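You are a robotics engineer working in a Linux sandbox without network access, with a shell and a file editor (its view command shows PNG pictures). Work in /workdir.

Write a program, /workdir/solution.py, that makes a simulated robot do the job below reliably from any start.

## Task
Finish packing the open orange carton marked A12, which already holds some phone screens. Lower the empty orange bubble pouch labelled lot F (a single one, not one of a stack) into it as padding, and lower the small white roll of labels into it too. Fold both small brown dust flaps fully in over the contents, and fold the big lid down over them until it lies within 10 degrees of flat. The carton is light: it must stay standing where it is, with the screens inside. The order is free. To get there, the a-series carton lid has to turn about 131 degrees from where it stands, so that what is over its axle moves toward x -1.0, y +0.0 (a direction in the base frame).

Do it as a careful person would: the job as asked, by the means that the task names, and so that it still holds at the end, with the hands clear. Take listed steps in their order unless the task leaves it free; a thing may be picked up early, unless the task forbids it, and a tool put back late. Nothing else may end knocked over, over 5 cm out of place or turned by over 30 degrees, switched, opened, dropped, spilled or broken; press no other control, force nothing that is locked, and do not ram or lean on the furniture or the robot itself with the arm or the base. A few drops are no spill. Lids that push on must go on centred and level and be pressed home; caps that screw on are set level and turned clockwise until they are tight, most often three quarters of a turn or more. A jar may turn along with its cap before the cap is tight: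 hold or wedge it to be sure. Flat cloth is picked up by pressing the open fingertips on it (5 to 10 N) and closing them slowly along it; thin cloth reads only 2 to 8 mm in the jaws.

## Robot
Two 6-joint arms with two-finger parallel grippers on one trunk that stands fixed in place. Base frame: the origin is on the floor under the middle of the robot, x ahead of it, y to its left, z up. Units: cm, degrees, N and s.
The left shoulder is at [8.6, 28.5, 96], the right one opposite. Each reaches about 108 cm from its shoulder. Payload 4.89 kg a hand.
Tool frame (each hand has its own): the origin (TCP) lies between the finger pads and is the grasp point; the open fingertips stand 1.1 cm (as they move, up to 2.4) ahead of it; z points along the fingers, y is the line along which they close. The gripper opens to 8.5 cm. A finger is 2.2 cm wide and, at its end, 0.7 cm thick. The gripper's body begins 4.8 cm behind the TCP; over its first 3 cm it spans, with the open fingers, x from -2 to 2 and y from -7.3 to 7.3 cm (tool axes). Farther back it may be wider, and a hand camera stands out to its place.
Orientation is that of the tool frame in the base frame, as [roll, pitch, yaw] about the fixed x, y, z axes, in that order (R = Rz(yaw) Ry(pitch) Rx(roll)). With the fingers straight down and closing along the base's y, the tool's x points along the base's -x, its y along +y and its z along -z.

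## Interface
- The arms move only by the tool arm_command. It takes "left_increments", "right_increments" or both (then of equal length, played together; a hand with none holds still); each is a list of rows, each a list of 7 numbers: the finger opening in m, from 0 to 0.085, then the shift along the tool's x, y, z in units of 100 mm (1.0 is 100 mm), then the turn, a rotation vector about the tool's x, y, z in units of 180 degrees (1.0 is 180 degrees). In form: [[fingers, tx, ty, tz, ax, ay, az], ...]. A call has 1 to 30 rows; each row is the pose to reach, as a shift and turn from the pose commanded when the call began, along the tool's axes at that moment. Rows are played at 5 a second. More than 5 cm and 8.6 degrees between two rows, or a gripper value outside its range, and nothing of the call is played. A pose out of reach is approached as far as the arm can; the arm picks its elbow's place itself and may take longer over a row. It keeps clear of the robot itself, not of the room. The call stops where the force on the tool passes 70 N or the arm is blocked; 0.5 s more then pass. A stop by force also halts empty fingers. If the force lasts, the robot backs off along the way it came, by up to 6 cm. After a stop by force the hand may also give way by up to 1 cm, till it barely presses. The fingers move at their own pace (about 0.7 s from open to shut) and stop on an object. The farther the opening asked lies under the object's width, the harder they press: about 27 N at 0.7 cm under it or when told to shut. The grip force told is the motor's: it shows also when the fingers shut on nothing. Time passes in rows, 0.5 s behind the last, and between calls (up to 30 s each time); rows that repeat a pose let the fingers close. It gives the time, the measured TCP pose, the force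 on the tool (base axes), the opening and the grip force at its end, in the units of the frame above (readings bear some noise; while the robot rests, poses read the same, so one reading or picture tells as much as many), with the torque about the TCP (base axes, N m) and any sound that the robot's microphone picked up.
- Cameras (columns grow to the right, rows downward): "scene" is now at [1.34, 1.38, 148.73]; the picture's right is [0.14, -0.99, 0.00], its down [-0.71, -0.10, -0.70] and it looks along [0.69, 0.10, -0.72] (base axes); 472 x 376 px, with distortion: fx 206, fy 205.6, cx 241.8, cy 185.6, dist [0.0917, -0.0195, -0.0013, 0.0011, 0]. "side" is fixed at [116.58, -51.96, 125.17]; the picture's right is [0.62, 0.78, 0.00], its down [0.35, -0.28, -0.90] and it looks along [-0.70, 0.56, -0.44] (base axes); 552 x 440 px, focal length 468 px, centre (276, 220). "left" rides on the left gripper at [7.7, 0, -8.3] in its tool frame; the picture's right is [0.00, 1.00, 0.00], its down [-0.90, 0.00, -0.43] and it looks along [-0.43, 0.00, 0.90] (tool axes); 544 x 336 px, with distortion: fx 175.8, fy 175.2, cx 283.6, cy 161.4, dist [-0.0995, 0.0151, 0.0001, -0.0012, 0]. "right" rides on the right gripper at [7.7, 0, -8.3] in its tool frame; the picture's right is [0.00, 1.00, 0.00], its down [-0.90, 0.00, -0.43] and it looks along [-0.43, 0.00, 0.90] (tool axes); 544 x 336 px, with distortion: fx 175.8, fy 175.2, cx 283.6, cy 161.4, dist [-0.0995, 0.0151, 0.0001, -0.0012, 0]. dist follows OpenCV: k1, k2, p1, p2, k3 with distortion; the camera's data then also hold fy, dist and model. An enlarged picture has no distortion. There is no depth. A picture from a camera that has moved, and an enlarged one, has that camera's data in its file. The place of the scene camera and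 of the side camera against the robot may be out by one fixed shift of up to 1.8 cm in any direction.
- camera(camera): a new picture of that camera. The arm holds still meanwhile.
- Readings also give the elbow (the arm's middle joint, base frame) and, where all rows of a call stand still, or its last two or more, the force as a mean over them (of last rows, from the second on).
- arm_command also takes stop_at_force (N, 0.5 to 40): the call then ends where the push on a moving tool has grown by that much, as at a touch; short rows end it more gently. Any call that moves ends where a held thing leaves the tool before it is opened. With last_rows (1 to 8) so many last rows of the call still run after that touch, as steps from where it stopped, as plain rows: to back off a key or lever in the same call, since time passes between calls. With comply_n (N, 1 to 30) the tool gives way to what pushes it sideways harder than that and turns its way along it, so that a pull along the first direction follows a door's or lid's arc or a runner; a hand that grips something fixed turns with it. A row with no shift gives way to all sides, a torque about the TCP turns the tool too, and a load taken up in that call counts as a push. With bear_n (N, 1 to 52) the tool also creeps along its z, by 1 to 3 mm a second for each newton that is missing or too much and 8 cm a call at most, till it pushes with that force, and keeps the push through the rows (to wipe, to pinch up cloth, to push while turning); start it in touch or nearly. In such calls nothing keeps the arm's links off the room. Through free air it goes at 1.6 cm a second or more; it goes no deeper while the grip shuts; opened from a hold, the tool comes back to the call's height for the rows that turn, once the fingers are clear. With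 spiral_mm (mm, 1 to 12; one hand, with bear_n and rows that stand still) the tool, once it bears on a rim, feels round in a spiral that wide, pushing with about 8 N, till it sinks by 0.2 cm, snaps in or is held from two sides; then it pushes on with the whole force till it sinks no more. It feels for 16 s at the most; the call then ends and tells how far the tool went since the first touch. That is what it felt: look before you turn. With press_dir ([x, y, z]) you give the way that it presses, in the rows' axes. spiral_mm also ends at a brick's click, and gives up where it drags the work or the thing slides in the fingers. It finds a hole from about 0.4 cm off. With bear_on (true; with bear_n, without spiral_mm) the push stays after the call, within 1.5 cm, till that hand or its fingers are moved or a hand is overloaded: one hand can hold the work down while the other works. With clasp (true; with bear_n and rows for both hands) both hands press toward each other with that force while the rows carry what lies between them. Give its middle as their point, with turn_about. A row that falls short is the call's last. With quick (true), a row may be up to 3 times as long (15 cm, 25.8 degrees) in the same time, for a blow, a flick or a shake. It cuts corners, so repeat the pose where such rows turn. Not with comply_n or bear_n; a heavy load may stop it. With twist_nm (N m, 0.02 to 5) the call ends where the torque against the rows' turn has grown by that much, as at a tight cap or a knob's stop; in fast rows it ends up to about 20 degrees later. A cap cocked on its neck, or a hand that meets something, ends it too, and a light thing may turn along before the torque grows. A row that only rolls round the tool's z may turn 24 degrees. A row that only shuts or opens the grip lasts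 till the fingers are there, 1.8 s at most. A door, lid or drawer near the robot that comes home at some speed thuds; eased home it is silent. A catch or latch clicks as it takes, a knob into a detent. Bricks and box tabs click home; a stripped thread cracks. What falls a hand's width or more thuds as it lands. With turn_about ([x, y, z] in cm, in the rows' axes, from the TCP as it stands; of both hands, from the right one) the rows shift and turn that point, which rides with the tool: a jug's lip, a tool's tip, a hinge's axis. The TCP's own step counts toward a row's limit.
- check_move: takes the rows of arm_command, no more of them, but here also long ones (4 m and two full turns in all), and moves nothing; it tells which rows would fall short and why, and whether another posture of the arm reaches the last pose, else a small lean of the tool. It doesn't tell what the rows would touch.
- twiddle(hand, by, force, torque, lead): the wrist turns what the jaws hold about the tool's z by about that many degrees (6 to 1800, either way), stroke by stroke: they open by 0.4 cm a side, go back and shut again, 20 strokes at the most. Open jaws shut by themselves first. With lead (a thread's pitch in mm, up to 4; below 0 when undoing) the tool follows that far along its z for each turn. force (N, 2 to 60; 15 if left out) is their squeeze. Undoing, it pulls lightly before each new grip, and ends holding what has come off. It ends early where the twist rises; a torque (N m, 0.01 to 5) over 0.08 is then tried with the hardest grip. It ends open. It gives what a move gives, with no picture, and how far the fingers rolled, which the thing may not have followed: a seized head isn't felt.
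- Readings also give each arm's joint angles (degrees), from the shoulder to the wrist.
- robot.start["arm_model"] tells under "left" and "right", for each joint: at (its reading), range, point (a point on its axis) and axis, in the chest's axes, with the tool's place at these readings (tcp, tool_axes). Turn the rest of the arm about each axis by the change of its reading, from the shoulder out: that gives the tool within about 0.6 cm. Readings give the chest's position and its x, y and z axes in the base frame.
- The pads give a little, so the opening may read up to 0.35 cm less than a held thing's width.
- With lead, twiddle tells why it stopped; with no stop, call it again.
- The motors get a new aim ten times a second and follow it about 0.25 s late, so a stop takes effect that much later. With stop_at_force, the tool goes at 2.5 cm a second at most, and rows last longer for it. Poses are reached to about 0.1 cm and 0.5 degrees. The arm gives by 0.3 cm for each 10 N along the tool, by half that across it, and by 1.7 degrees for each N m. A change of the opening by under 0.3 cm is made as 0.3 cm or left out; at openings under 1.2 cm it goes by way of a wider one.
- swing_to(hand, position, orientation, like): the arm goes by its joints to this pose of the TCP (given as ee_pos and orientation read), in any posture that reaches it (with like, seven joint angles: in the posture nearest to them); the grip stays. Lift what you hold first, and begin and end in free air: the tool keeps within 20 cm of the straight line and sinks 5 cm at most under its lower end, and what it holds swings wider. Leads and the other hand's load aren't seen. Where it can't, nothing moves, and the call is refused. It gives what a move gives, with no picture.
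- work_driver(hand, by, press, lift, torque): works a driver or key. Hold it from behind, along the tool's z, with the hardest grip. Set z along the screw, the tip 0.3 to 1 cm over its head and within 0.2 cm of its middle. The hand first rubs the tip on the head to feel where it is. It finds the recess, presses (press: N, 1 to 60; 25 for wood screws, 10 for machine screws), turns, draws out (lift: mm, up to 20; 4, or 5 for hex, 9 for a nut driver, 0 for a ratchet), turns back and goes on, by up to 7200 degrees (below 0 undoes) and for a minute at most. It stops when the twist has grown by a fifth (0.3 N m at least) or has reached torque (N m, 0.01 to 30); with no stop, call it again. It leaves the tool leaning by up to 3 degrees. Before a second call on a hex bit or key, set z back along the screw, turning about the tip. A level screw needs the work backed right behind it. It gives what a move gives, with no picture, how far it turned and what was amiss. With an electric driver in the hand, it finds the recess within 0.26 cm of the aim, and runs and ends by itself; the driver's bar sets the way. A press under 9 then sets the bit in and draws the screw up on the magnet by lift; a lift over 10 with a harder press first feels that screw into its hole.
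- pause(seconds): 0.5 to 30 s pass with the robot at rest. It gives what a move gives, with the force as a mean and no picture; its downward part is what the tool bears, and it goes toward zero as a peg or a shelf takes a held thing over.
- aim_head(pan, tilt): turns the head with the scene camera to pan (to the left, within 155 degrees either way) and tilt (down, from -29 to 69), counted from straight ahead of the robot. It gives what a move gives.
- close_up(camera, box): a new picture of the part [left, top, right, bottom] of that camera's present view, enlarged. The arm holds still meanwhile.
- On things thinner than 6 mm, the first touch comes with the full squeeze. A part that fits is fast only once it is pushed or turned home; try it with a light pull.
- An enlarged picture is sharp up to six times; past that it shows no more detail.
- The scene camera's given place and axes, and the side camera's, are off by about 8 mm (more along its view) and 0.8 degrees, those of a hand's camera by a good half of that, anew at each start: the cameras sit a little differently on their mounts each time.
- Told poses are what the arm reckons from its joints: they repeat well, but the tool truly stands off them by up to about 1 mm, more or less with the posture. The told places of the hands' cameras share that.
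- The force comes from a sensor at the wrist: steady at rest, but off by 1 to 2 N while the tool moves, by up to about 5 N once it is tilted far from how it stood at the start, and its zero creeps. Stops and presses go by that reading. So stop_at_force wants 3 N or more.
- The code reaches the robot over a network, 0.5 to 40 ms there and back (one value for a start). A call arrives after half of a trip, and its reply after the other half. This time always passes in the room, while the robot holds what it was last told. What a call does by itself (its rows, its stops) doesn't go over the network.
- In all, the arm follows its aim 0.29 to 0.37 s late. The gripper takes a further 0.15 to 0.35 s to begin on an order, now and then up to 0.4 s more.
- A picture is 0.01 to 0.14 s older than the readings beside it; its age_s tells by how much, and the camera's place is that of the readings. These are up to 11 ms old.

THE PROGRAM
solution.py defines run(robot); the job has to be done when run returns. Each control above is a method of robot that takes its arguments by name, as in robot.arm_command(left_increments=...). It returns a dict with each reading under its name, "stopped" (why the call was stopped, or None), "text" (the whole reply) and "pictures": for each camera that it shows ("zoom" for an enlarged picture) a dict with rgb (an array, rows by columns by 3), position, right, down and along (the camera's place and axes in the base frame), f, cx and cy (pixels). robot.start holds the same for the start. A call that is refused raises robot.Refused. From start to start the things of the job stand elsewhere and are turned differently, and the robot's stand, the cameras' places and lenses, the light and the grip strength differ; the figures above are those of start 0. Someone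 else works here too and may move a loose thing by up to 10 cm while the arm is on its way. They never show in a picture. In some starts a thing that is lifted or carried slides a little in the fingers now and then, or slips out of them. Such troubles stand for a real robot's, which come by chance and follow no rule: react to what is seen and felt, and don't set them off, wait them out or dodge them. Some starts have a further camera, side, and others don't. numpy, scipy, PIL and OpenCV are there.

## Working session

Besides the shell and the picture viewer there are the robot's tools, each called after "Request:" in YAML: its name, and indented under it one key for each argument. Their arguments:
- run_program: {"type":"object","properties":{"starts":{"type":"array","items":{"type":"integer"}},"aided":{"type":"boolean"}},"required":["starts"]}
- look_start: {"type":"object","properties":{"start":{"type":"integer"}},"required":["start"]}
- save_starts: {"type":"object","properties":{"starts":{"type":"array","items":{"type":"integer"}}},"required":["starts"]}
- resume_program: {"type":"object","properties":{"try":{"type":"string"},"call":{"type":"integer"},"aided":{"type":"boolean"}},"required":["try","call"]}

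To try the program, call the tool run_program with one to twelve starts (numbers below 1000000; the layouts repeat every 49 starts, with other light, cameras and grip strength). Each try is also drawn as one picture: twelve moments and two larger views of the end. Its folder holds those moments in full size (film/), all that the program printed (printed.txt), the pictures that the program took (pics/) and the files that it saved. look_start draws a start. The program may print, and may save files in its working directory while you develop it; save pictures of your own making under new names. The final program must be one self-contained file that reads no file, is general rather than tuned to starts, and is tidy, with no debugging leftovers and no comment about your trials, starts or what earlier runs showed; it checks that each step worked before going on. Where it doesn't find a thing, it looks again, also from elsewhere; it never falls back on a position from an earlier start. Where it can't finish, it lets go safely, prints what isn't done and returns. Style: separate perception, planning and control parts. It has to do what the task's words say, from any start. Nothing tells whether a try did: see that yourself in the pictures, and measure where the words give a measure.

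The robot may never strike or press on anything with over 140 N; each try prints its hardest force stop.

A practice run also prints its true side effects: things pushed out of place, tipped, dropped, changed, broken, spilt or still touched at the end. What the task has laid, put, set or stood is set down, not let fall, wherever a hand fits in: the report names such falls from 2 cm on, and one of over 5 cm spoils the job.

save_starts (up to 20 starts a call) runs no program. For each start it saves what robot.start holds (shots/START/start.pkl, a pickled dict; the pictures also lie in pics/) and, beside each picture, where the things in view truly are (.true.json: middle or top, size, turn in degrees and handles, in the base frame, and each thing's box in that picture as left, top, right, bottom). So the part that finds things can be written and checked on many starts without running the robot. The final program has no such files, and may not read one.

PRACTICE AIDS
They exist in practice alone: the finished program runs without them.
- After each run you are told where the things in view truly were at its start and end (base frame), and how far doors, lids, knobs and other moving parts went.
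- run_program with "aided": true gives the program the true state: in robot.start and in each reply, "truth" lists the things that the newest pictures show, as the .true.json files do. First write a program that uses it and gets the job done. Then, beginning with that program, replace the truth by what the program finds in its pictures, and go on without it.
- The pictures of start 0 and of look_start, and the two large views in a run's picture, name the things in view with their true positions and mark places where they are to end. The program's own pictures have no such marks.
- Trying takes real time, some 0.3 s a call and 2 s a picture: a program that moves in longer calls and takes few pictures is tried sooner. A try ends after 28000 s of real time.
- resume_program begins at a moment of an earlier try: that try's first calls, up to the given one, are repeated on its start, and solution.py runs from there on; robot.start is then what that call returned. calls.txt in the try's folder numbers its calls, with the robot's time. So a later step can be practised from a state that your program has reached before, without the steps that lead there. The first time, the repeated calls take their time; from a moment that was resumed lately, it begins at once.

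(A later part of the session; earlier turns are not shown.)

```bash
cd /workdir; cat src/30_planning.py
```

```text
# ======================================================================================
# Planning
# ======================================================================================

TRANSIT_GAP, WORK_GAP = 2.0, 0.4      # between the hand and the carton or the roll
FIXTURE_GAP, ARM_GAP, LINK_GAP = 2.5, 3.0, 1.5
LINK_FLOOR = BENCH_Z + 6.5            # the links stay above the clutter
AMPLE = 2.0                           # more room than this makes a plan no better
AIRSPACE = np.array([[25, -68, BENCH_Z + 13], [97, 60, BENCH_Z + 50]])    # for detours
HOVER = 10.0
PINCH_OPENING, POUCH_RELEASE, SLIDE_OPENING = 7.0, 5.0, 4.5
POUCH_BIAS = 0.3                      # toward the lid, which guides the pouch in
SLIDE_COST = 3.0
TILTS = range(-45, 46, 5)
NO_LOAD = np.zeros((0, 4))


def placed(balls, P, R):
    """Balls of the tool frame at n poses, as (n, m, 4)."""
    middles = np.einsum("nij,mj->nmi", R, balls[:, :3]) + P[:, None]
    return np.dstack([middles, np.broadcast_to(balls[:, 3], middles.shape[:2])])


def gap_to_balls(balls, others):
    gaps = np.full(len(balls), np.inf)
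    for x, y, z, radius in others:
        distance = np.sqrt((balls[..., 0] - x) ** 2 + (balls[..., 1] - y) ** 2 + (balls[..., 2] - z) ** 2)
        gaps = np.minimum(gaps, (distance - balls[..., 3]).min(axis=1) - radius)
    return gaps


def gap_to_plates(balls, plates):
    gaps = [(plate.distance(balls[..., :3]) - balls[..., 3]).min(axis=1) for plate in plates]
    return np.min(gaps + [np.full(len(balls), np.inf)], axis=0)


def in_tool_frame(balls, pose):
    return np.c_[(balls[:, :3] - pose.p) @ pose.R, balls[:, 3]]


class Space:
    """The room that one arm, with a given opening and load, has among the known things."""

    def __init__(self, arm, world, opening, load=NO_LOAD, fingers=None):
        self.arm, self.world, self.body, self.load = arm, world, body_balls(opening), load
        self.fingers = finger_balls(opening) if fingers is None else fingers
        others = [world.fixtures + [0, 0, 0, FIXTURE_GAP]]
        for other, pose in world.hands.items():
            if other.name != arm.name:
                P, R = pose.p[None], pose.R[None]
                others += [balls[0] + [0, 0, 0, ARM_GAP]
                           for balls in (other.links(P, R)[0], placed(GRIPPER_HULL, P, R))]
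        self.obstacles = np.vstack(others)

    def room(self, poses, gap=TRANSIT_GAP, touched=None):
        """For each pose the least spare distance; below zero it cannot be taken.

        touched names a thing that the fingers are to meet there.
        """
        P = np.reshape([pose.p for pose in poses], (-1, 3))
        R = np.reshape([pose.R for pose in poses], (-1, 3, 3))
        links, slack = self.arm.links(P, R)
        room = np.minimum(slack - 0.5, (links[..., 2] - links[..., 3]).min(axis=1) - LINK_FLOOR)
        alive = np.flatnonzero(room > -5)
        P, R, links = P[alive], R[alive], links[alive]
        body = placed(self.body, P, R)
        ends = placed(np.vstack([self.fingers, self.load]), P, R)
        hand = np.concatenate([body, ends], axis=1)
        weight = TRANSIT_GAP / gap if gap > WORK_GAP else 3.0
        limits = [room[alive], gap_to_balls(np.concatenate([links, hand], axis=1), self.obstacles),
                  2 * ((body[..., 2] - body[..., 3]).min(axis=1) - BENCH_Z - 1.0)]
        if gap > WORK_GAP:
            limits.append((ends[..., 2] - ends[..., 3]).min(axis=1) - BENCH_Z - gap)
        if self.world.carton is not None:
            plates = self.world.carton.plates()
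            limits += [gap_to_plates(links, plates) - LINK_GAP, weight * (gap_to_plates(hand, plates) - gap)]
        if self.world.roll is not None and touched != ROLL:
            limits.append(weight * (gap_to_balls(hand, roll_balls(self.world.roll.middle)) - gap))
        room[alive] = np.min(limits, axis=0)
        return room

    def rooms(self, paths, touched=None):
        """The least room along each of several working paths, which begin in free air."""
        rooms = self.room([path[0] for path in paths])
        for step in range(1, len(paths[0])):
            alive = np.flatnonzero(rooms >= 0)
            rooms[alive] = np.minimum(rooms[alive], self.room([paths[i][step] for i in alive], WORK_GAP, touched))
        return rooms


class Router:
    """Finds a free path for one arm between two poses, as its corners."""

    def __init__(self, space, start, goal):
        self.space, self.arm, self.start, self.goal = space, space.arm, start, goal
        self.tolerance = np.minimum(space.room([start, goal]), 0) - 0.1
        behind = min(start.p[0], goal.p[0]) - 3 if len(space.load) else AIRSPACE[0, 0]
        self.airspace = np.array([[behind, *AIRSPACE[0, 1:]], AIRSPACE[1]])

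    def route(self):
        return self.by_waypoints() or self.by_trees()

    def free_part(self, a, b):
        """The poses from a toward b that can be taken, and whether they reach b."""
        path = self.arm.between(a, b)
        near = np.array([[np.linalg.norm(pose.p - end.p) < 6 for end in (self.start, self.goal)] for pose in path])
        free = self.space.room(path) >= (near * self.tolerance).min(axis=1)
        return (path, True) if free.all() else (path[:np.argmin(free)], False)

    def waypoints(self):
        ends = self.start, self.goal
        shifts = [Z * rise - X * back for rise in (0, 5, 10, 16) for back in (0, 8)][1:]
        poses = [end.moved(shift) for end in ends for shift in shifts]
        poses += [end.moved(-end.R[:, 2] * back) for end in ends for back in (5, 10)]
        halfway = self.arm.between(*ends)
        turns = [self.start.R, self.goal.R, halfway[len(halfway) // 2].R, hand_axes(0)]
        poses += [Pose(np.array([x, y, z], float), R) for x in (40, 52, 62, 72) for y in range(-45, 46, 15)
                  for z in (97, 107) for R in turns]
        return [pose for pose, room in zip(poses, self.space.room(poses))
                if room > 0.3 and pose.p[0] > self.airspace[0, 0]]

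    def by_waypoints(self):
        """A short path over set waypoints (A*), or None."""
        nodes = [self.start, self.goal] + self.waypoints()

        def length(i, j):
            return np.linalg.norm(nodes[i].p - nodes[j].p) + 0.08 * angle_between(nodes[i].R, nodes[j].R) + 4

        to_go = [0 if i == 1 else length(i, 1) for i in range(len(nodes))]
        paths, queue, tries = {}, [(to_go[0], 0.0, 0, None)], 0
        while queue and 1 not in paths and tries < 1000:
            _, spent, node, parent = heapq.heappop(queue)
            tries += node not in paths
            if node in paths or parent is not None and not self.free_part(nodes[parent], nodes[node])[1]:
                continue
            paths[node] = [] if parent is None else paths[parent] + [nodes[node]]
            for other in set(range(len(nodes))) - set(paths):
                cost = spent + length(node, other)
                heapq.heappush(queue, (cost + 1.3 * to_go[other], cost, other, node))
        return paths.get(1)

    def by_trees(self):
        """A path through a narrow place, from random trees grown at both ends, or None."""
        random, scale = np.random.default_rng(0), np.array([1, 1, 1, 17, 17, 0.12])

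        def spot(pose):
            lean, yaw = self.arm.lean_and_yaw(pose)
            return np.r_[pose.p, lean[:2], yaw] * scale

        def grow(tree, target):
            path = min(tree, key=lambda branch, aim=spot(target): np.linalg.norm(branch[0] - aim))[1]
            part, whole = self.free_part(path[-1], target)
            if part:
                tree.append((spot(part[-1]), path + part[-1:]))
            return whole if part else None

        trees = [[(spot(end), [end])] for end in (self.start, self.goal)]
        for count in range(1500):
            tree, other = trees[count % 2], trees[1 - count % 2]
            *p, roll, pitch, yaw = (tree[random.integers(len(tree))][0] + random.normal(size=6) * 7) / scale
            R = Rotation.from_rotvec([roll, pitch, 0]).as_matrix() @ hand_axes(yaw)
            if grow(tree, Pose(np.clip(p, *self.airspace), R)) is not None and grow(other, tree[-1][1][-1]):
                return self.shortened(trees[0][-1][1] + trees[1][-1][1][-2::-1])
        return None

    def shortened(self, path):
        if len(path) == 1:
            return []
        skip = next((i for i in range(len(path) - 1, 1, -1) if self.free_part(path[0], path[i])[1]), 1)
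        return [path[skip]] + self.shortened(path[skip:])


class Grasp(NamedTuple):
    cost: float
    arm: Arm
    tilt: float
    approach: list      # from the hovering pose to the grasp
    lifted: Pose


class Placing(NamedTuple):
    cost: float
    arm: Arm
    tilt: float
    lowering: list      # from over the carton to where the thing should touch down


class Transfer(NamedTuple):
    cost: float
    grasp: Grasp
    placing: Placing


class Slide(NamedTuple):
    """One way to slide a thing over the bench under the fingertips."""
    cost: float
    arm: Arm
    hover: Pose
    touch: Pose
    shift: np.ndarray
    lift: np.ndarray


def tightness(room):
    return 3 * (AMPLE - min(room, AMPLE))


def cheapest(plans):
    return min(filter(None, plans), key=lambda plan: plan.cost, default=None)


def fingertips_on(point, R, opening):
    """The pose in which the lowest edge of the fingertips lies on point."""
    edge = [PAD_HALF_WIDTH * np.clip(-6 * R[2, 0], -1, 1), 0, fingertip_reach(opening)]
    return Pose(point - R @ edge, R)


def roll_hold(base, R):
    return Pose(base + Z * (ROLL_HEIGHT / 2 + 0.6), R)


def roll_grasps(arm, world, tilts):
    """The open fingers come down beside the roll's middle, where they have room, and slide to it."""
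    keys = list(itertools.product(range(-180, 180, 20), tilts, (1, -1)))
    paths = []
    for yaw, tilt, side in keys:
        grasp = roll_hold(world.roll.middle, hand_axes(yaw, tilt))
        beside = grasp.moved(-side * 3.2 * heading(yaw))
        away = -grasp.R[:, 2] if side * tilt > 0 else Z
        paths.append([beside.moved(away * HOVER), beside.moved(away * HOVER / 2), beside, grasp,
                      grasp.moved(Z * 3.5 - side * 1.5 * heading(yaw))])
    rooms = Space(arm, world, OPEN).rooms(paths, touched=ROLL)
    for (yaw, tilt, side), path, room in zip(keys, paths, rooms):
        if room >= 0:
            twist = abs(wrap(yaw - arm.azimuth(path[0].p)))
            cost = tightness(room) + 0.04 * abs(tilt - 10) + 0.01 * twist + (side < 0)
            yield Grasp(cost, arm, tilt, path[:-1], path[-1])


def pouch_grasps(arm, world, tilts):
    """The fingers come down on the pouch's middle and will close along its length."""
    keys = list(itertools.product((-90, 90), tilts))
    top = world.pouch.middle + Z * POUCH_HEIGHT
    pinches = [fingertips_on(top, hand_axes(world.pouch.yaw + quarter, tilt), PINCH_OPENING)
               for quarter, tilt in keys]
    paths = [[pinch.moved(Z * up) for up in (HOVER, HOVER / 2, 0)] for pinch in pinches]
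    rooms = Space(arm, world, PINCH_OPENING).rooms(paths)
    for (_, tilt), path, room in zip(keys, paths, rooms):
        if room >= 0:
            yield Grasp(tightness(room) + 0.25 * max(0, abs(tilt) - 20) + (tilt < 0), arm, tilt, path, path[0])


def placings(arm, world, thing):
    """Ways down into the carton with the fingers closing along it, the roll's on the screens."""
    carton = world.carton
    keys = list(itertools.product((0, 180), range(-25, 36, 5), range(-15, 16, 5), (0, -1, 1)))
    paths = []
    for flip, tilt, side, along in keys:
        R = hand_axes(carton.yaw + flip, tilt, side)
        spot = carton.middle + along * heading(carton.yaw + 90) + Z * (SCREENS_Z - BENCH_Z)
        if thing == ROLL:
            rest, rise = roll_hold(spot, R), 12.0
        else:
            spot = spot + POUCH_BIAS * heading(carton.yaw) + Z * (ROLL_HEIGHT + POUCH_HEIGHT)
            rest, rise = fingertips_on(spot, R, 1.0), 12.0
        paths.append([rest.moved(Z * up) for up in np.linspace(rise, -0.4, 6)])
    rooms = Space(arm, replace(world, roll=None), OPEN if thing == ROLL else POUCH_RELEASE).rooms(paths)
    for (_, tilt, side, along), path, room in zip(keys, paths, rooms):
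        if room >= 0:
            cost = tightness(room) + abs(side) * (0.3 if thing == ROLL else 0.1) + abs(along)
            yield Placing(cost, arm, tilt, path[:-1] + [path[-1].moved(Z * 0.4)])


def transfers(world, thing, ways_in):
    """Grasps with placings that keep the thing level, or nearly so."""
    grasps, most_lean = (roll_grasps, 25) if thing == ROLL else (pouch_grasps, 15)
    for arm in world.hands:
        mine = [placing for placing in ways_in if placing.arm is arm]
        tilts = [tilt for tilt in TILTS if any(abs(tilt - placing.tilt) <= most_lean for placing in mine)]
        for grasp in grasps(arm, world, tilts) if tilts else ():
            for placing in mine:
                lean = abs(placing.tilt - grasp.tilt)
                if lean <= most_lean:
                    yield Transfer(grasp.cost + placing.cost + 0.5 * lean, grasp, placing)


def shifted(world, thing, shift):
    item = getattr(world, thing)
    return replace(world, **{thing: replace(item, middle=item.middle + shift)})


def slides(world, thing, shift, along):
    """The hand comes and goes from straight above or, under something, along its fingers."""
    item = getattr(world, thing)
    top = item.middle + along * heading(item.yaw) + Z * (ROLL_HEIGHT if thing == ROLL else POUCH_HEIGHT)
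    keys = list(itertools.product(range(-180, 180, 15), range(-60, 61, 5), (False, True)))
    paths = []
    for yaw, tilt, slanted in keys:
        touch = fingertips_on(top, hand_axes(yaw, tilt), SLIDE_OPENING)
        away = -touch.R[:, 2] if slanted else Z
        stations = [away * HOVER, away * HOVER / 2, *chain(np.array([0 * Z, shift]), 4.0), shift + away * 4]
        paths.append([touch.moved(station) for station in stations])
    for arm in world.hands:
        rooms = Space(arm, world, SLIDE_OPENING).rooms(paths, touched=thing)
        for (_, tilt, slanted), path, room in zip(keys, paths, rooms):
            if room >= 0:
                cost = tightness(room) / 2 + 0.03 * abs(tilt) + 0.5 * (tilt < 0) + 0.2 * slanted + 0.2 * abs(along)
                yield Slide(cost, arm, path[0], path[2], shift, path[-1].p - path[-2].p)


def plan_slide(world, thing, shift):
    best = cheapest(slides(world, thing, shift, 0))
    if thing == POUCH and (best is None or best.cost > 3.5):
        return cheapest([best, *slides(world, thing, shift, 4.5), *slides(world, thing, shift, -4.5)])
    return best


def free_ways(world, thing):
    """Ways of one or two legs, nearest end first, that keep a thing on the bench and off the others."""
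    outline = footprint(thing, getattr(world, thing))
    hull = cv2.convexHull(np.float32([point[:2] for point in world.bench]))
    others = [world.carton.footprint()] + [footprint(name, getattr(world, name))
                                           for name in (ROLL, POUCH) if name != thing and getattr(world, name)]

    def depths(polygon, shift):
        return [cv2.pointPolygonTest(polygon, point[:2].tolist(), True) for point in outline + shift]

    def gap(shift):
        return min(-max(depths(np.float32(other[:, :2]), shift)) for other in others)

    least = min(1.5, gap(0) - 0.2)
    grid = np.arange(-21.0, 22.0, 3.0)
    for end in sorted((X * x + Y * y for x in grid for y in grid if 0 < np.hypot(x, y) < 22), key=np.linalg.norm):
        if min(depths(hull, end)) > -1.5 and gap(end) > 1.5:
            ways = [legs for legs in ([end], [end * Y, end * X], [end * X, end * Y])
                    if all(gap(shift) > least for shift in chain(np.cumsum([0 * Z, *legs], axis=0), 2.0))]
            yield from ways[:1]


def plan_packing(world, thing, may_slide=True):
    """The best Transfer; or a Slide, where the thing is much easier to take after it; or None."""
    ways_in = [placing for arm in world.hands for placing in placings(arm, world, thing)]
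    ways_in = [cheapest(group) for _, group in itertools.groupby(
        sorted(ways_in, key=lambda way: (way.arm.name, way.tilt)), key=lambda way: (way.arm.name, way.tilt))]
    if not ways_in:
        return None
    best = cheapest(transfers(world, thing, ways_in))
    least = best.cost if best else np.inf
    for legs in free_ways(world, thing) if may_slide else ():
        effort = SLIDE_COST * len(legs) + 0.15 * np.linalg.norm(sum(legs))
        if effort + cheapest(ways_in).cost + 2 > least:
            continue
        transfer = cheapest(transfers(shifted(world, thing, sum(legs)), thing, ways_in))
        if transfer and effort + transfer.cost < least:
            steps = [plan_slide(shifted(world, thing, sum(legs[:i])), thing, leg) for i, leg in enumerate(legs)]
            cost = effort + transfer.cost + sum(step.cost for step in steps) if all(steps) else np.inf
            if cost < least:
                best, least = steps[0], cost
    return best


class Look(NamedTuple):
    cost: float
    arm: Arm
    pose: Pose


def camera_pose(position, yaw, slant):
    """The tool pose that puts its camera at position and sees, clear of the fingers, a sight line
    that runs toward yaw and slant degrees off straight down."""
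    R = hand_axes(yaw, slant - 13)
    return Pose(position - R @ CAMERA_AT, R)


def looks(world, now, target, distance, slant, yaw=None):
    """Poses that show target; now holds the arms' present poses."""
    keys = list(itertools.product(range(-180, 180, 30), (slant - 12, slant, slant + 12), (1, 1.25)))
    poses = []
    for toward, lean, scale in keys:
        sight = np.sin(np.radians(lean)) * heading(toward) - np.cos(np.radians(lean)) * Z
        poses.append(camera_pose(target - scale * distance * sight, toward, lean))
    for arm in world.hands:
        for (toward, lean, scale), pose, room in zip(keys, poses, Space(arm, world, OPEN).room(poses)):
            if room >= 0:
                cost = (tightness(room) + 0.15 * abs(lean - slant) + 6 * (scale - 1)
                        + 0.04 * np.linalg.norm(pose.p - now[arm].p) + 0.01 * angle_between(pose.R, now[arm].R))
                yield Look(cost + (0 if yaw is None else 0.04 * abs(wrap(toward - yaw))), arm, pose)


class Fold(NamedTuple):
    """One way to push a panel shut with a finger."""
    cost: float
    arm: Arm
    opening: float
    hover: Pose
    sweep: list         # from behind the open panel to just over the shut one


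def against(carton, index, along, finger, R):
    """For n orientations, the poses that lay a finger (balls) on a panel's outer side, near its tip."""
    plate = carton.panel(index)
    if carton.angles[index] > 90:       # it leans out, and the finger meets its edge as if it stood up
        upright = carton.with_angle(index, 90).panel(index)
        plate = upright._replace(middle=upright.middle + plate.point(1, 0) - upright.point(1, 0))
    overlap = 1.5 if index == Carton.LID else 1.2
    tip = np.array([0, finger[:, 1].mean(), (finger[:, 2] + finger[:, 3]).max()])
    P = plate.point(1 - overlap / plate.half[0], along) - R @ tip
    balls = placed(finger, P, R)
    local = plate.local(balls[..., :3])
    reach = balls[..., 3] ** 2 - np.sum(np.maximum(np.abs(local[..., :2]) - plate.half[:2], 0) ** 2, axis=-1)
    offset = np.where(reach > 0, np.sqrt(np.abs(reach)) + plate.half[2] - local[..., 2], -np.inf).max(axis=1)
    return [Pose(p + shift * plate.axes[2], axes) for p, shift, axes in zip(P, offset, R)]


def folds(arm, world, index, along, side):
    """Pushes with the shut fingers (side 0) or, to reach farther, with one of the open ones."""
    carton, start = world.carton, world.carton.angles[index]
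    opening = OPEN * abs(side)
    fingers = finger_balls(opening)
    finger, idle = fingers[fingers[:, 1] * side >= 0], fingers[fingers[:, 1] * side < 0]
    leans = [(0, 0)] + list(itertools.product((12, 24, 36), range(0, 360, 30)))
    keys = list(itertools.product(range(0, 360, 45), leans))
    R = np.array([turn(heading(toward), lean) @ hand_axes(carton.yaw + yaw) for yaw, (lean, toward) in keys])
    back = 1.5 * carton.with_angle(index, min(start, 90)).panel(index).axes[2]
    descents = [[pose.moved(back + Z * up) for up in (6.5, 4, 2, 0)]
                for pose in against(carton, index, along, finger, R)]
    rooms = Space(arm, world, opening).rooms(descents)
    rooms = np.minimum(rooms, 20 * (0.97 - R[:, :, 2] @ carton.panel(index).axes[2]))
    sweeps = [descent[-1:] for descent in descents]
    for angle in np.linspace(start, 12, int(abs(start - 12) / 8) + 2):
        alive, turned = np.flatnonzero(rooms >= 0), carton.with_angle(index, angle)
        poses = against(turned, index, along, finger, R[alive])
        space = Space(arm, replace(world, carton=turned), opening, fingers=idle)
        rooms[alive] = np.minimum(rooms[alive], space.room(poses, WORK_GAP))
        for i, pose in zip(alive, poses):
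            sweeps[i].append(pose)
    for (yaw, (lean, _)), room, descent, sweep in zip(keys, rooms, descents, sweeps):
        if room >= 0:
            cost = (tightness(room) + 0.05 * lean + (yaw % 90 != 0) + 6 * abs(along) + 3 * abs(side)
                    + 0.01 * angle_between(world.hands[arm].R, descent[0].R))
            yield Fold(cost, arm, opening, descent[0], sweep)


def plan_fold(world, index):
    best = None
    for side, along in itertools.product((0, 1, -1), (0, -0.35, 0.35)):
        for arm in world.hands:
            if best is None or best.cost > 6 * abs(along) + 3 * abs(side) + 1:
                best = cheapest([*folds(arm, world, index, along, side), best])
    return best
```

```bash
cd /workdir; cat src/40_control.py src/50_job.py; cat dev/aided.py dev/log.py dev/build.sh dev/data.py dev/t_near.py dev/t_bench.py
```

```text
# ======================================================================================
# Control
# ======================================================================================


class Setback(Exception):
    """A step did not go as planned."""


class Hand:
    """One arm with its gripper and its camera."""

    def __init__(self, robot, name):
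        self.robot, self.name = robot, name
        self.arm = Arm(name, robot.start)
        self.opening = OPEN
        self.load = NO_LOAD
        self.camera_error = np.zeros(3)
        self.note(robot.start)

    def note(self, reply):
        R = Rotation.from_euler("xyz", reply[f"{self.name}_orientation"], degrees=True).as_matrix()
        self.pose = Pose(np.array(reply[f"{self.name}_ee_pos"]), R)
        self.width = reply[f"{self.name}_width"]
        self.force = np.array(reply[f"{self.name}_ft_force"])
        return reply

    def play(self, poses, openings=None, **options):
        """Sends one row for each pose. Returns why the robot stopped, or None."""
        openings = [self.opening] * len(poses) if openings is None else openings
        for first in range(0, len(poses), 30):
            p, R = self.pose
            rows = [[opening / 100, *R.T @ (pose.p - p) / 10, *Rotation.from_matrix(R.T @ pose.R).as_rotvec() / np.pi]
                    for pose, opening in zip(poses[first:first + 30], openings[first:])]
            try:
                reply = self.note(self.robot.arm_command(
                    **{f"{self.name}_increments": np.array(rows).tolist()}, **options))
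            except self.robot.Refused as refusal:
                raise Setback(f"the robot refused a move: {refusal}") from refusal
            self.opening = openings[first + len(rows) - 1]
            if reply["stopped"]:
                return reply["stopped"]
        return None

    def move(self, *corners, step=2.5):
        """Moves through free air, and makes sure that it has arrived."""
        stopped = self.play(self.arm.along([self.pose, *corners], step, 2.5 * step)[1:])
        if stopped or np.linalg.norm(self.pose.p - corners[-1].p) > 1.0:
            raise Setback(stopped or "the hand did not reach its pose")

    def feel(self, *corners, force=4.5, step=0.4):
        """Moves slowly and ends at a touch. Tells whether there was one."""
        stopped = self.play(self.arm.along([self.pose, *corners], step, 2.0)[1:], stop_at_force=force)
        if stopped and "force" not in stopped:
            raise Setback(stopped)
        return bool(stopped)

    def set_fingers(self, opening, rows=1):
        openings = np.linspace(self.opening, opening, rows + 1)[1:].tolist()
        self.play([self.pose] * (rows + 1), openings + [opening])

    def bear(self, poses, force, openings=None):
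        """Presses down with force all through the poses."""
        stopped = self.play(poses, openings, bear_n=force, press_dir=(-Z @ self.pose.R).tolist())
        if stopped:
            raise Setback(stopped)

    def pinch(self):
        """Gathers what lies under the fingertips; the hand draws back as they swing forward."""
        openings = np.linspace(self.opening, 0, 13)[1:]
        forward = self.pose.R[:, 2] * [1, 1, 0]
        self.bear([self.pose.moved((fingertip_reach(self.opening) - fingertip_reach(opening)) * forward)
                   for opening in openings], 7, openings.tolist())
        self.set_fingers(0)

    def view(self, around=None):
        """A new picture, enlarged around the given points."""
        view = View(self.robot.camera(camera=self.name)["pictures"][self.name], self.pose.R @ self.camera_error)
        box = None if around is None else view.box_around(around)
        if box:
            view = View(self.robot.close_up(camera=self.name, box=box)["pictures"]["zoom"],
                        self.pose.R @ self.camera_error)
        return view


# ======================================================================================
# The job
# ======================================================================================

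ATTEMPTS = 6
PARKING = {"left": Pose(np.array([35.0, 55.0, 110.0]), hand_axes(0)),
           "right": Pose(np.array([33.0, -57.0, 110.0]), hand_axes(0))}
LAMP_VIEWS = [camera_pose(np.array(at), yaw, 72) for at, yaw in (([35, -3, 110], -47), ([38, 12, 112], -55))]
BENCH_VIEWS = [camera_pose(np.array(at), yaw, 38) for at, yaw in (
    ([45, -2, 119], -5), ([40, -16, 112], -15), ([50, 22, 116], -25))]


def box_corners(middle, half, height):
    return np.array([middle + [x, y, z] for x in (-half, half) for y in (-half, half) for z in (0, height)])


class Job:
    def __init__(self, robot):
        self.left, self.right = hands = [Hand(robot, name) for name in ("left", "right")]
        self.hands = {hand.arm: hand for hand in hands}
        self.world = World({hand.arm: PARKING[hand.name] for hand in hands})

    # ---- getting about

    def poses(self):
        return {arm: hand.pose for arm, hand in self.hands.items()}

    def travel(self, hand, goal):
        space = Space(hand.arm, replace(self.world, hands=self.poses()), hand.opening, hand.load)
        corners = Router(space, hand.pose, goal).route()
        if corners is None and not len(hand.load):
            out, back = (Router(space, *ends).route() for ends in (
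                (hand.pose, PARKING[hand.name]), (PARKING[hand.name], goal)))
            corners = out and back and out + back
        if corners is None:
            raise Setback("there is no free way for the arm")
        for corner in corners:
            hand.move(corner)

    def park(self, hand):
        if np.linalg.norm(hand.pose.p - PARKING[hand.name].p) > 2:
            self.travel(hand, PARKING[hand.name])

    def bring(self, arm, goal, opening):
        """Parks the other hand and takes this one to goal."""
        hand = self.hands[arm]
        self.park(self.right if hand is self.left else self.left)
        if opening < hand.opening:
            hand.set_fingers(opening)
        self.travel(hand, goal)
        if opening > hand.opening:
            hand.set_fingers(opening)
        return hand

    def look_from_best(self, target, distance, slant, yaw=None):
        look = cheapest(looks(self.world, self.poses(), target, distance, slant, yaw))
        if look is None:
            raise Setback("there is no pose to look from")
        return self.bring(look.arm, look.pose, OPEN)

    # ---- finding the things

    def survey(self):
        for hand in (self.right, self.left):
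            hand.move(hand.pose.moved(X * min(0, 40 - hand.pose.p[0])))
        self.right.move(PARKING["right"])
        for pose in LAMP_VIEWS:
            self.left.move(pose)
            lamp = find_lamp(self.left.view())
            if lamp:
                self.world.fixtures = fixture_balls(lamp)
                self.world.bench.append(lamp.middle)
                break
        else:
            raise Setback("the lamp, which the arms must keep off, is not to be seen")
        self.search("carton", ROLL, POUCH)
        self.inspect_carton()

    def search(self, *things):
        """Looks over the bench, from one place after another, until all the things are found."""
        finders = {"carton": find_carton, ROLL: find_roll, POUCH: find_pouch}
        missing = list(things)
        for pose in BENCH_VIEWS:
            view = self.bring(self.left.arm, pose, OPEN).view(WORK_AREA)
            for thing in list(missing):
                found = finders[thing](view)
                if found:
                    self.remember(thing, found)
                    missing.remove(thing)
            if not missing:
                return
        raise Setback(f"the {' and the '.join(missing)} cannot be found")

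    def remember(self, thing, found):
        setattr(self.world, thing, found)
        self.world.bench += list(found.footprint() if thing == "carton" else footprint(thing, found))

    def inspect_carton(self, slant=14):
        """Measures the carton from near by, and returns the picture."""
        carton = self.world.carton
        hand = self.look_from_best(carton.middle + Z * CARTON_HEIGHT, 26, slant, carton.yaw)
        view = hand.view(np.array([plate.point(a, b) for plate in carton.plates()
                                   for a in (-1.3, 1.3) for b in (-1.3, 1.3)]))
        found = find_carton(view, carton)
        if found is None:
            raise Setback("the carton is not where it was")
        self.remember("carton", found)
        return view

    def drift(self, hand, thing):
        """Looks at a thing from where the hand hovers; returns how far and how much it has moved."""
        before = getattr(self.world, thing)
        now = (find_roll if thing == ROLL else find_pouch)(hand.view(box_corners(before.middle, 16, 0)), before)
        if now is None:
            setattr(self.world, thing, None)
            raise Setback(f"the {thing} is not where it was")
        self.remember(thing, now)
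        return now.middle - before.middle, wrap(2 * (now.yaw - before.yaw)) / 2

    # ---- packing

    def pack(self, thing):
        slides_left = 4
        for _ in range(10):
            if getattr(self.world, thing) is None:
                self.search(thing)
            plan = plan_packing(self.world, thing, may_slide=slides_left > 0)
            if plan is None:
                raise Setback(f"the {thing} is out of reach")
            if isinstance(plan, Slide):
                hand = self.bring(plan.arm, plan.hover, SLIDE_OPENING if thing == ROLL else OPEN)
            else:
                hand = self.bring(plan.grasp.arm, plan.grasp.approach[0], OPEN)
            pivot = getattr(self.world, thing).middle
            shift, twist = self.drift(hand, thing)
            if np.linalg.norm(shift) > 0.8 or abs(twist) > 4:
                continue

            def corrected(pose):
                return Pose(pivot + shift + turn(Z, twist) @ (pose.p - pivot), turn(Z, twist) @ pose.R)

            if isinstance(plan, Slide):
                self.slide(hand, thing, plan._replace(touch=corrected(plan.touch)))
                slides_left -= 1
                continue
            approach = [corrected(pose) for pose in plan.grasp.approach]
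            (self.take_roll if thing == ROLL else self.take_pouch)(hand, approach)
            setattr(self.world, thing, None)
            hand.move(corrected(plan.grasp.lifted), step=1.5)
            self.lower(hand, thing, plan.placing.lowering)
            view = self.inspect_carton()
            if not is_packed(view, self.world.carton, thing):
                raise Setback(f"the {thing} is not seen in the carton")
            return
        raise Setback(f"the {thing} does not stay where it is seen")

    def touch_down(self, hand, pose, thing):
        """Lowers the fingertips onto a thing whose top they should meet at pose."""
        hand.move(pose.moved(Z * 1.5))
        if not hand.feel(pose.moved(-Z * 1.2), step=0.3):
            raise Setback(f"the fingers did not meet the {thing}")

    def slide(self, hand, thing, plan):
        hand.set_fingers(SLIDE_OPENING)
        self.touch_down(hand, plan.touch, thing)
        hand.bear(hand.arm.between(hand.pose, hand.pose.moved(plan.shift), step=0.75), 4)
        self.world = shifted(self.world, thing, plan.shift)
        hand.move(hand.pose.moved(plan.lift))

    def take_roll(self, hand, approach):
        hover, halfway, beside, grasp = approach
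        hand.move(halfway)
        if hand.feel(beside, force=5) or hand.feel(grasp, force=5):
            hand.move(Pose(hand.pose.p + hover.p - beside.p, hover.R))
            raise Setback("the fingers met something on their way to the roll")
        hand.set_fingers(2 * ROLL_RADIUS - 0.9)
        if hand.width < 2 * ROLL_RADIUS - 0.5:
            hand.set_fingers(OPEN)
            hand.move(beside, hover)
            raise Setback("the fingers did not close across the roll's middle")
        hand.load = in_tool_frame(roll_balls(self.world.roll.middle), hand.pose)

    def take_pouch(self, hand, approach):
        hand.set_fingers(PINCH_OPENING)
        self.touch_down(hand, approach[-1], POUCH)
        hand.pinch()
        if hand.width < 0.5:
            hand.move(approach[0])
            raise Setback("the fingers gathered no fold of the pouch")
        pouch = self.world.pouch
        hand.load = in_tool_frame(hanging_pouch_balls(pouch.middle, pouch.yaw + 90), hand.pose)

    def lower(self, hand, thing, lowering):
        above, rest = lowering[0], lowering[-1]
        self.travel(hand, above)
        if not hand.feel(rest.moved(-Z * 1.0), force=4, step=0.45):
            raise Setback(f"the {thing} did not touch down in the carton")
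        if hand.pose.p[2] > rest.p[2] + 2.0:
            raise Setback(f"the {thing} caught on the carton")
        hand.set_fingers(OPEN if thing == ROLL else POUCH_RELEASE, rows=4)
        hand.load = NO_LOAD
        hand.move(above, step=1.2)

    # ---- shutting

    def shut(self, index):
        fold = plan_fold(self.world, index)
        if fold is None:
            raise Setback("it is out of reach")
        hand = self.bring(fold.arm, fold.hover, fold.opening)
        hand.move(fold.sweep[0], step=1.5)
        hand.move(*fold.sweep[1:], step=1.5)
        touched = hand.feel(hand.pose.moved(-Z * (2.8 if index == Carton.LID else 1.6)), force=4, step=0.2)
        hand.move(hand.pose.moved(Z * 6))
        self.world.carton = self.world.carton.with_angle(index, 0)
        self.inspect_carton(slant=35)
        if self.world.carton.angles[index] > 7:
            raise Setback("it did not stay down")

    def steps(self):
        return [("finding the things", self.survey),
                ("lowering the label roll into the carton", lambda: self.pack(ROLL)),
                ("lowering the pouch into the carton", lambda: self.pack(POUCH)),
                ("folding in the first dust flap", lambda: self.shut(0)),
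                ("folding in the second dust flap", lambda: self.shut(1)),
                ("folding down the lid", lambda: self.shut(Carton.LID))]

    def recover(self):
        for hand in self.hands.values():
            hand.load = NO_LOAD

    def attempt(self, name, step):
        for _ in range(ATTEMPTS):
            try:
                step()
                return True
            except Setback as setback:
                print(f"Setback in {name}: {setback}.")
                self.recover()
        return False


def run(robot):
    job = Job(robot)
    steps = job.steps()
    while steps and job.attempt(*steps[0]):
        steps.pop(0)
    print("Not done: " + "; ".join(name for name, _ in steps) + "." if steps else "The carton is packed and shut.")
def find_lamp(view):
    keep('lamp',view); log('lamp',view.truth.get('lamp head',{}).get('centre'))
    return Item(np.r_[np.array(TRUTH['lot f pouch']['centre'][:2])+[58.8-83.9,-51.3+20.5],75.],0.)
def find_carton(view,guess=None):
    keep('carton' if guess else 'bench',view,guess=guess and (guess.middle,guess.yaw,guess.angles)); log('carton',brief(view.truth))
    return true_carton(TRUTH) if 'tuck-top a-series carton' in view.truth else None
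def find_roll(view,guess=None):
    if guess: keep('roll',view,guess=guess.middle); log('roll',brief(view.truth))
    return true_roll(TRUTH) if 'small label roll' in view.truth else None
def find_pouch(view,guess=None):
    if guess: keep('pouch',view,guess=(guess.middle,guess.yaw)); log('pouch',brief(view.truth))
    return true_pouch(TRUTH) if 'lot f pouch' in view.truth else None
def is_packed(view,carton,thing):
    n='small label roll' if thing==ROLL else 'lot f pouch'
    if thing==POUCH: log(view.truth.get(n))
    return n in view.truth and np.linalg.norm(np.array(view.truth[n]['centre'][:2])-carton.middle[:2])<5


# ---------------------------------------------------------------- development wrappers
import pickle, time
np.set_printoptions(precision=2, suppress=True, linewidth=170)
TRUTH={}; SAVE=True; COUNT=[0]
def tl(p):
    R=p.R; yaw=bearing(R[:,1])-90; return f"{p.p} {wrap(yaw):.0f}/{np.degrees(np.arctan2(R[:,2]@heading(yaw),-R[2,2])):.0f}/{np.degrees(np.arcsin(R[2,1])):.0f}"
class Spy:
    def __init__(s,robot): s.r=robot; s.start=robot.start; s.Refused=robot.Refused; s.n=0; s.t=0; s.pic=None; s.note(robot.start); SPY.append(s)
    def note(s,rep):
        s.t=rep.get('time',s.t)
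        if rep.get('pictures'):
            s.truth={t['name']:t for t in rep.get('truth') or []}; TRUTH.update(s.truth); s.pic=list(rep['pictures'].values())[0]
        return rep
    def __getattr__(s,name):
        def f(**kw):
            s.n+=1; rep=s.note(getattr(s.r,name)(**kw))
            if rep.get('stopped') and 'as much as was asked' not in rep['stopped']: log('STOP',rep['stopped'][:150])
            if 'ound' in rep.get('text','') : log('SOUND',[l for l in rep['text'].split('\n') if 'ound' in l])
            return rep
        return f
SPY=[]
_print=print
def log(*a):
    with open('log.txt','a') as f: _print(f"[{SPY[0].n} {SPY[0].t:.0f}s]",*a,file=f)
def print(*a): log('PRINT',*a); _print(*a)
def wrapm(cls,name,show):
    old=getattr(cls,name)
    def new(self,*a,**k):
        r=old(self,*a,**k); show(self,r,*a,**k); return r
    setattr(cls,name,new)
def wrapf(name,show):
    old=globals()[name]
    def new(*a,**k):
        r=old(*a,**k); show(r,*a,**k); return r
    globals()[name]=new
wrapm(Hand,'feel',lambda h,r,*c,**k: log(' feel',h.name,r,h.pose.p,'goal',c[-1].p,'F',h.force,'w',h.width))
wrapm(Hand,'set_fingers',lambda h,r,o,**k: log(' fingers',h.name,o,'->',h.width,h.force) if abs(h.width-o)>0.15 else None)
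wrapm(Hand,'bear',lambda h,r,*a: log(' bear',h.name,h.pose.p,h.force,h.width))
def _pp(r,w,thing,**k):
    if r is None: log('plan',thing,None)
    elif isinstance(r,Slide): log('plan',thing,'slide',r.arm.name,f"{r.cost:.1f}",tl(r.touch),r.shift[:2])
    else: log('plan',thing,r.grasp.arm.name,f"{r.cost:.1f}",tl(r.grasp.approach[-1]),'>',tl(r.placing.lowering[-1]))
wrapf('plan_packing',_pp)
wrapf('plan_fold',lambda r,w,i: log('fold',i,r and (r.arm.name,round(r.cost,1),r.opening,tl(r.hover))))
_view=Hand.view
def view(self,around=None):
    v=_view(self,around); v.truth=SPY[0].truth; v.raw=SPY[0].pic; v.hand=self; return v
Hand.view=view
def keep(tag,view,**more):
    if SAVE:
        COUNT[0]+=1; pic=dict(view.raw); pic['rgb']=cv2.imencode('.png',np.ascontiguousarray(pic['rgb'][:,:,::-1]))[1].tobytes()
        pickle.dump(dict(pic=pic,truth=view.truth,alltruth=dict(TRUTH),hand=view.hand.name,pose=tuple(view.hand.pose),width=view.hand.width,error=view.hand.camera_error,**more),open(f'v{COUNT[0]:02d}_{tag}.pkl','wb'))
def true_carton(T):
    c=T['tuck-top a-series carton']; l=T['a-series carton lid']; ax=np.array(l['axis']); yaw=bearing(ax)-90
    C=Carton(np.r_[c['centre'][:2],75.],yaw); fl=[T.get(n+' dust flap of the a-series carton') for n in('near','far')]
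    return replace(C,angles=(fl[0]['now'] if fl[0] else 142.,fl[1]['now'] if fl[1] else 142.,l['now']))
def true_pouch(T):
    p=T['lot f pouch']; co=np.array(p['corners']); return Item(np.r_[p['centre'][:2],75.],bearing(co[1]-co[2]+co[0]-co[3]))
def true_roll(T): return Item(np.r_[T['small label roll']['centre'][:2],75.])
def brief(T):
    o=[]
    for n,k in(('small label roll','R'),('lot f pouch','P'),('tuck-top a-series carton','C')):
        if n in T: t=T[n]; o.append(f"{k}{t['centre']}"+(f" tilt{t['tilt']}" if t.get('tilt') else '')+(f" top{t['top_z']}" if 'top_z' in t else '')+(f" yaw{t['yaw']}" if k=='C' else ''))
    o.append(str([T[n]['now'] for n in('near dust flap of the a-series carton','far dust flap of the a-series carton','a-series carton lid') if n in T]))
    return ' '.join(o)
_run=run
def run(robot): _run(Spy(robot))
#!/bin/bash
cd /workdir; cat src/*.py "$@" > solution.py; python3 -c "import ast;ast.parse(open('solution.py').read())"; wc -l solution.py
import sys,pickle,glob,time,os; sys.path.insert(0,'dev')
exec(open('src/10_model.py').read()+open('src/20_perception.py').read())
from show import load
from mont import mont
from summ import truth as shot_truth
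np.set_printoptions(precision=2,suppress=True,linewidth=170)
_l=open('dev/log.py').read(); exec(_l[_l.index('def true_carton'):_l.index('def brief')])
def files(tag,runs='*'): return sorted(glob.glob(f'runs/{runs}/v*_{tag}.pkl'))
def short(f): return f.split('/')[1].replace('_start','/')+'/'+os.path.basename(f)[1:3]
def hand_balls(d):
    p,R=d['pose']; b=np.vstack([finger_balls(d['width']),body_balls(d['width'])]); return np.c_[b[:,:3]@R.T+p,b[:,3]]
CAL=pickle.load(open('dev/cal.pkl','rb')) if os.path.exists('dev/cal.pkl') else {}
def start_of(f): return int(f.split('_start')[1].split('/')[0])
def getview(f):
    d=load(f); e=d['error'] if np.any(d['error']) else CAL.get((start_of(f),d['hand']),np.zeros(3))
    return d,View(d['pic'],d['pose'][1]@e,hand_balls(d))
def draw(d,v,segs,col=(255,255,0),im=None):
    im=np.ascontiguousarray(d['pic']['rgb'][:,:,::-1]) if im is None else im
    for a,b in segs:
        q=v.project(np.linspace(a,b,8)); cv2.polylines(im,[np.int32(q*16)],False,col,1,cv2.LINE_AA,4)
    return im
exec(open('dev/data.py').read())
runs=sys.argv[2] if sys.argv[2:] else '*'
rng=np.random.default_rng(0)
for f in files(sys.argv[1],runs):
    d,v=getview(f); A=d['alltruth']; T=true_carton(A); o=[short(f),d['hand'][0]+('' if (start_of(f),d['hand']) in CAL or np.any(d['error']) else '?')]
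    if sys.argv[1]=='carton':
        g=Carton(T.middle+np.r_[rng.normal(size=2)*.5,0],T.yaw+rng.normal(),tuple(140. if a>90 else 0. for a in T.angles)); C=find_carton(v,g)
        o+=[SCORE[0],C and (C.middle-T.middle)[:2],C and f"{wrap(C.yaw-T.yaw):.1f}",C and np.round(np.array(C.angles)-T.angles),C and np.round(np.array([panel_angle(v,C,k) for k in range(3)])-T.angles),np.round(T.angles)]
    elif sys.argv[1]=='roll':
        R0=true_roll(A).middle; r=find_roll(v,square_around(R0,12),T.plates()); o+=[f'{SCORE[0]:.2f}',r and (r.middle-R0)[:2]]
    else:
        P0=true_pouch(A); p=find_pouch(v,square_around(P0.middle,12),T.plates()); o+=[np.array(SCORE[0]),p and (p.middle-P0.middle)[:2],p and f"{wrap(2*(p.yaw-P0.yaw))/2:.1f}",np.round(P0.middle-v.position)]
    print(*o,flush=True)
exec(open('dev/data.py').read())
for f in files('bench',sys.argv[1] if sys.argv[1:] else '*'):
    d,v=getview(f); A=d['alltruth']; t0=time.time(); o=[short(f)]
    C=find_carton(v); T=true_carton(A); o+=['C',SCORE[0],C and (C.middle-T.middle)[:2],C and f"{wrap(C.yaw-T.yaw):.1f}",C and np.round(np.array(C.angles)-T.angles)]; t1=time.time()
    pl=(C or T).plates()
    r=find_roll(v,WORK_AREA,pl); o+=[f'R {SCORE[0]:.2f}',r and (r.middle-true_roll(A).middle)[:2]]; t2=time.time()
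    p=find_pouch(v,WORK_AREA,pl); o+=['P',np.array(SCORE[0]),p and (p.middle-true_pouch(A).middle)[:2],p and f"{wrap(2*(p.yaw-true_pouch(A).yaw))/2:.1f}"]; t3=time.time()
    d,v=getview(f.replace('v02_bench','v01_lamp')); l=find_lamp(v); o+=[f'L {SCORE[0]:.2f}',l and ((l.middle-true_pouch(A).middle-[58.8-83.9,-51.3+20.5,0])[:2],l.yaw)]
    print(*o,f"| {t1-t0:.0f} {t2-t1:.0f} {t3-t2:.0f} {time.time()-t3:.0f}",flush=True)
```

```bash
cd /workdir; cat dev/mont.py dev/show.py dev/ov3.py dev/ov4.py; ls runs; ls runs/017_start62 runs/017_start45; cat runs/017_start62/log.txt | cut -c1-220
```

```text
import sys,pickle,numpy as np,cv2
def mont(ims,cols,w=None,labels=None):
    h=max(i.shape[0] for i in ims); W=max(i.shape[1] for i in ims)
    rows=(len(ims)+cols-1)//cols
    o=np.zeros((rows*h,cols*W,3),np.uint8)
    for k,i in enumerate(ims):
        r,c=divmod(k,cols); o[r*h:r*h+i.shape[0],c*W:c*W+i.shape[1]]=i
        if labels: cv2.putText(o,str(labels[k]),(c*W+4,r*h+18),0,0.6,(0,255,255),2)
    return o
if __name__=='__main__':
    cam=sys.argv[1]; ids=[int(a) for a in sys.argv[3:]]
    ims=[pickle.load(open(f'shots/{i}/start.pkl','rb'))['pictures'][cam]['rgb'][:,:,::-1] for i in ids]
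    cv2.imwrite(sys.argv[2],mont(ims,3,labels=ids))
import sys,pickle,cv2,os,numpy as np; sys.path.insert(0,'/workdir/dev')
from mont import mont
def load(f):
    d=pickle.load(open(f,'rb')); d['pic']['rgb']=cv2.imdecode(np.frombuffer(d['pic']['rgb'],np.uint8),1)[:,:,::-1]; return d
if __name__=='__main__':
    cols=int(sys.argv[1]); fs=sys.argv[2:]; W=int(os.environ.get('W',480)); ims=[]
    for f in fs:
        im=np.ascontiguousarray(load(f)['pic']['rgb'][::-1,::-1,::-1]); s=min(W/im.shape[1],W*0.75/im.shape[0])
        im=cv2.resize(im,None,fx=s,fy=s,interpolation=cv2.INTER_AREA); c=np.zeros((int(W*.75)+1,W+1,3),np.uint8); c[:im.shape[0],:im.shape[1]]=im; ims.append(c)
    cv2.imwrite('/workdir/v/a.png',mont(ims,cols,labels=[f.split('/')[-2].split('_start')[1]+' '+os.path.basename(f)[:-4] for f in fs]))
exec(open('dev/data.py').read())
ims=[]
for f in sys.argv[1:]:
    d,v=getview(f); A=d['alltruth']; T=true_carton(A); im=np.ascontiguousarray(d['pic']['rgb'][:,:,::-1])
    if 'pouch' in f:
        co=np.array(A['lot f pouch']['corners']); print(co.tolist(),A['lot f pouch']['centre'])
        p=find_pouch(v,square_around(true_pouch(A).middle,12),T.plates()); draw(d,v,sides_of(co),(255,255,0),im)
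        if p: draw(d,v,sides_of(rectangle(p.middle+Z*.4,p.yaw,18.2,9.4)),(0,255,0),im)
    else: draw(d,v,sides_of(true_roll(A).middle+Z*3.6+ring(4)),(255,255,0),im)
    im[v.free<.5]//=2; ims.append(cv2.resize(np.ascontiguousarray(im[::-1,::-1]),None,fx=1.2,fy=1.2,interpolation=cv2.INTER_CUBIC))
cv2.imwrite('v/a.png',mont(ims,2))
exec(open('dev/data.py').read())
GT=pickle.load(open('dev/gt.pkl','rb')); ims=[]
for f in sys.argv[1:]:
    d,v=getview(f); A=d['alltruth']; T=true_carton(A); g=GT[start_of(f),d['hand']]; R=d['pose'][1]
    v=View(d['pic'],R@g[:3]); v.axes=(R@Rotation.from_rotvec(np.radians(g[3:])).as_matrix()@R.T@v.axes.T).T
    k=2.3; im=cv2.resize(np.ascontiguousarray(d['pic']['rgb'][:,:,::-1]),None,fx=k,fy=k,interpolation=cv2.INTER_CUBIC)
    P,_=carton_edges(T); P=np.vstack([P,marks(sides_of(T.tuck().point(np.array([-1, 1, 1, -1]), np.array([-1, -1, 1, 1]))),7)[0]]); P=P[v.sees(P,T.plates())]; Q=(v.project(P)+.5)*k-.5
    for q in Q: cv2.circle(im,np.int32(q*16).tolist(),22,(255,255,0),-1,cv2.LINE_AA,4)
    a,b=np.maximum(Q.min(0)-15,0).astype(int),(Q.max(0)+15).astype(int); ims.append(np.ascontiguousarray(im[a[1]:b[1],a[0]:b[0]][::-1,::-1]))
H=max(i.shape[0] for i in ims); cv2.imwrite('v/a.png',np.hstack([np.pad(i,((0,H-i.shape[0]),(0,4),(0,0))) for i in ims]))
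004_start0
005_start20
006_start20
007_start20
008_start0
009_start0
010_start0
011_start20
012_start20
013_start35
014_start0
015_start0
016_start1
016_start20
016_start35
016_start4
016_start45
016_start7
017_start140
017_start179
017_start44
017_start45
017_start53
017_start57
017_start62
017_start96
runs/017_start45:
calls.txt
film
film.png
log.txt
pics
printed.txt
solution.py
v01_lamp.pkl
v02_bench.pkl
v03_carton.pkl
v04_roll.pkl
v05_carton.pkl
v06_pouch.pkl
v07_pouch.pkl
v08_carton.pkl
v09_carton.pkl
v10_carton.pkl
v11_carton.pkl

runs/017_start62:
calls.txt
film
film.png
log.txt
pics
printed.txt
solution.py
v01_lamp.pkl
v02_bench.pkl
v03_carton.pkl
v04_roll.pkl
v05_carton.pkl
v06_pouch.pkl
v07_carton.pkl
v08_carton.pkl
v09_carton.pkl
v10_carton.pkl
[5 12s] lamp [80.1, -27.5, 128.8]
[8 15s] carton R[63.0, -5.3, 76.8] P[83.9, -15.5, 75.4] top75.8 C[75.0, 15.0, 80.1] yaw0.0 [142.1, 142.1, 135.4]
[11 19s] carton R[63.0, -5.3, 76.8] P[83.9, -15.5, 75.4] top75.8 C[75.0, 15.0, 80.1] yaw0.0 [142.1, 142.1, 135.4]
[11 19s] plan roll right 0.0 [63.  -5.3 77.4] 20/10/0 > [75.  15.  78.9] 0/10/0
[15 31s] roll R[63.0, -5.3, 76.8] P[83.9, -15.5, 75.4] top75.8 C[75.0, 15.0, 80.1] yaw0.0 [142.1, 142.1, 135.4]
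[17 36s]  feel right False [60.   -6.44 77.38] goal [59.99 -6.39 77.4 ] F [0.6 1.1 1.2] w 8.52
[18 38s]  feel right False [62.99 -5.34 77.4 ] goal [63.  -5.3 77.4] F [0.2 1.3 0. ] w 8.52
[19 40s]  fingers right 7.1 -> 7.88 [0.4 1.  0.2]
[24 54s]  feel right True [75.09 15.03 78.83] goal [75.  15.  77.9] F [-0.4  0.3  1.3] w 7.88
[29 60s] carton R[75.2, 15.0, 78.2] P[83.9, -15.5, 75.4] top75.8 C[75.0, 15.0, 80.1] yaw0.0 [142.1, 142.1, 135.4]
[29 60s] plan pouch left 2.2 [ 84.37 -15.62  77.69] -15/20/0 > [75.51 15.   83.53] 0/20/0
[35 77s] pouch R[75.2, 15.0, 78.2] P[83.9, -15.5, 75.4] top75.8 C[75.0, 15.0, 80.1] yaw0.0 [142.1, 142.1, 135.4]
[38 83s]  feel left True [ 84.42 -15.65  77.27] goal [ 84.37 -15.62  76.49] F [-0.7  0.3  2.3] w 7.04
[39 86s]  bear left [ 84.18 -15.63  78.11] [ 0.6 -0.1  6.3] 1.0
[40 87s]  fingers left 0 -> 1.0 [ 0.7 -0.2  6.2]
[45 102s]  feel left True [75.46 15.09 83.22] goal [75.51 15.   82.53] F [-0.1  0.2  2.4] w 0.92
[51 110s] carton R[75.2, 15.0, 78.2] P[75.1, 15.1, 81.1] top83.9 C[75.0, 15.0, 80.1] yaw0.0 [142.1, 142.1, 135.6]
[51 110s] {'name': 'lot f pouch', 'centre': [75.1, 15.1, 81.1], 'corners': [[79.4, 7.1, 80.7], [79.5, 22.6, 80.3], [70.2, 22.2, 81.0], [70.2, 7.9, 81.7]], 'top_z': 83.9}
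[51 110s] fold 0 ('left', np.float64(0.0), 0.0, '[75.   -0.91 95.7 ] 0/0/0')
[56 123s]  feel left True [75.    8.7  87.56] goal [74.99  8.69 86.92] F [-0.3  0.6  1.9] w 0.0
[61 128s] carton R[75.2, 15.0, 78.2] P[75.1, 15.1, 81.1] top83.9 C[75.0, 15.0, 80.1] yaw0.0 [-5.0, 142.2, 135.7]
[61 128s] fold 1 ('left', np.float64(0.0), 0.0, '[75.   30.92 95.7 ] 0/0/0')
[66 141s]  feel left True [74.97 21.31 87.55] goal [74.97 21.3  86.93] F [0.1 0.7 1.6] w 0.0
[71 146s] carton R[75.2, 15.0, 78.2] P[75.1, 15.1, 81.1] top83.9 C[75.0, 15.0, 80.1] yaw0.0 [-5.0, -5.0, 135.9]
[71 146s] fold 2 ('left', np.float64(3.7), 0.0, '[89.82 15.49 99.67] 0/-0/-12')
[76 160s]  feel left True [72.05 15.56 88.39] goal [71.98 15.55 87.05] F [0.2 0.6 1.9] w 0.0
[81 165s] carton R[75.2, 15.0, 78.2] P[75.1, 15.1, 81.1] top83.9 C[75.0, 15.0, 80.1] yaw0.0 [-5.0, -5.0, 4.1]
[81 165s] PRINT The carton is packed and shut.
```

```bash
cd /workdir; W=400 python3 dev/show.py 4 runs/017_start62/v{05,07,08,09}_carton.pkl runs/017_start62/v10_carton.pkl runs/017_start45/v{05,08,09,10,11}_carton.pkl runs/016_start35/v*_carton.pkl
```

```text
(no output)
```

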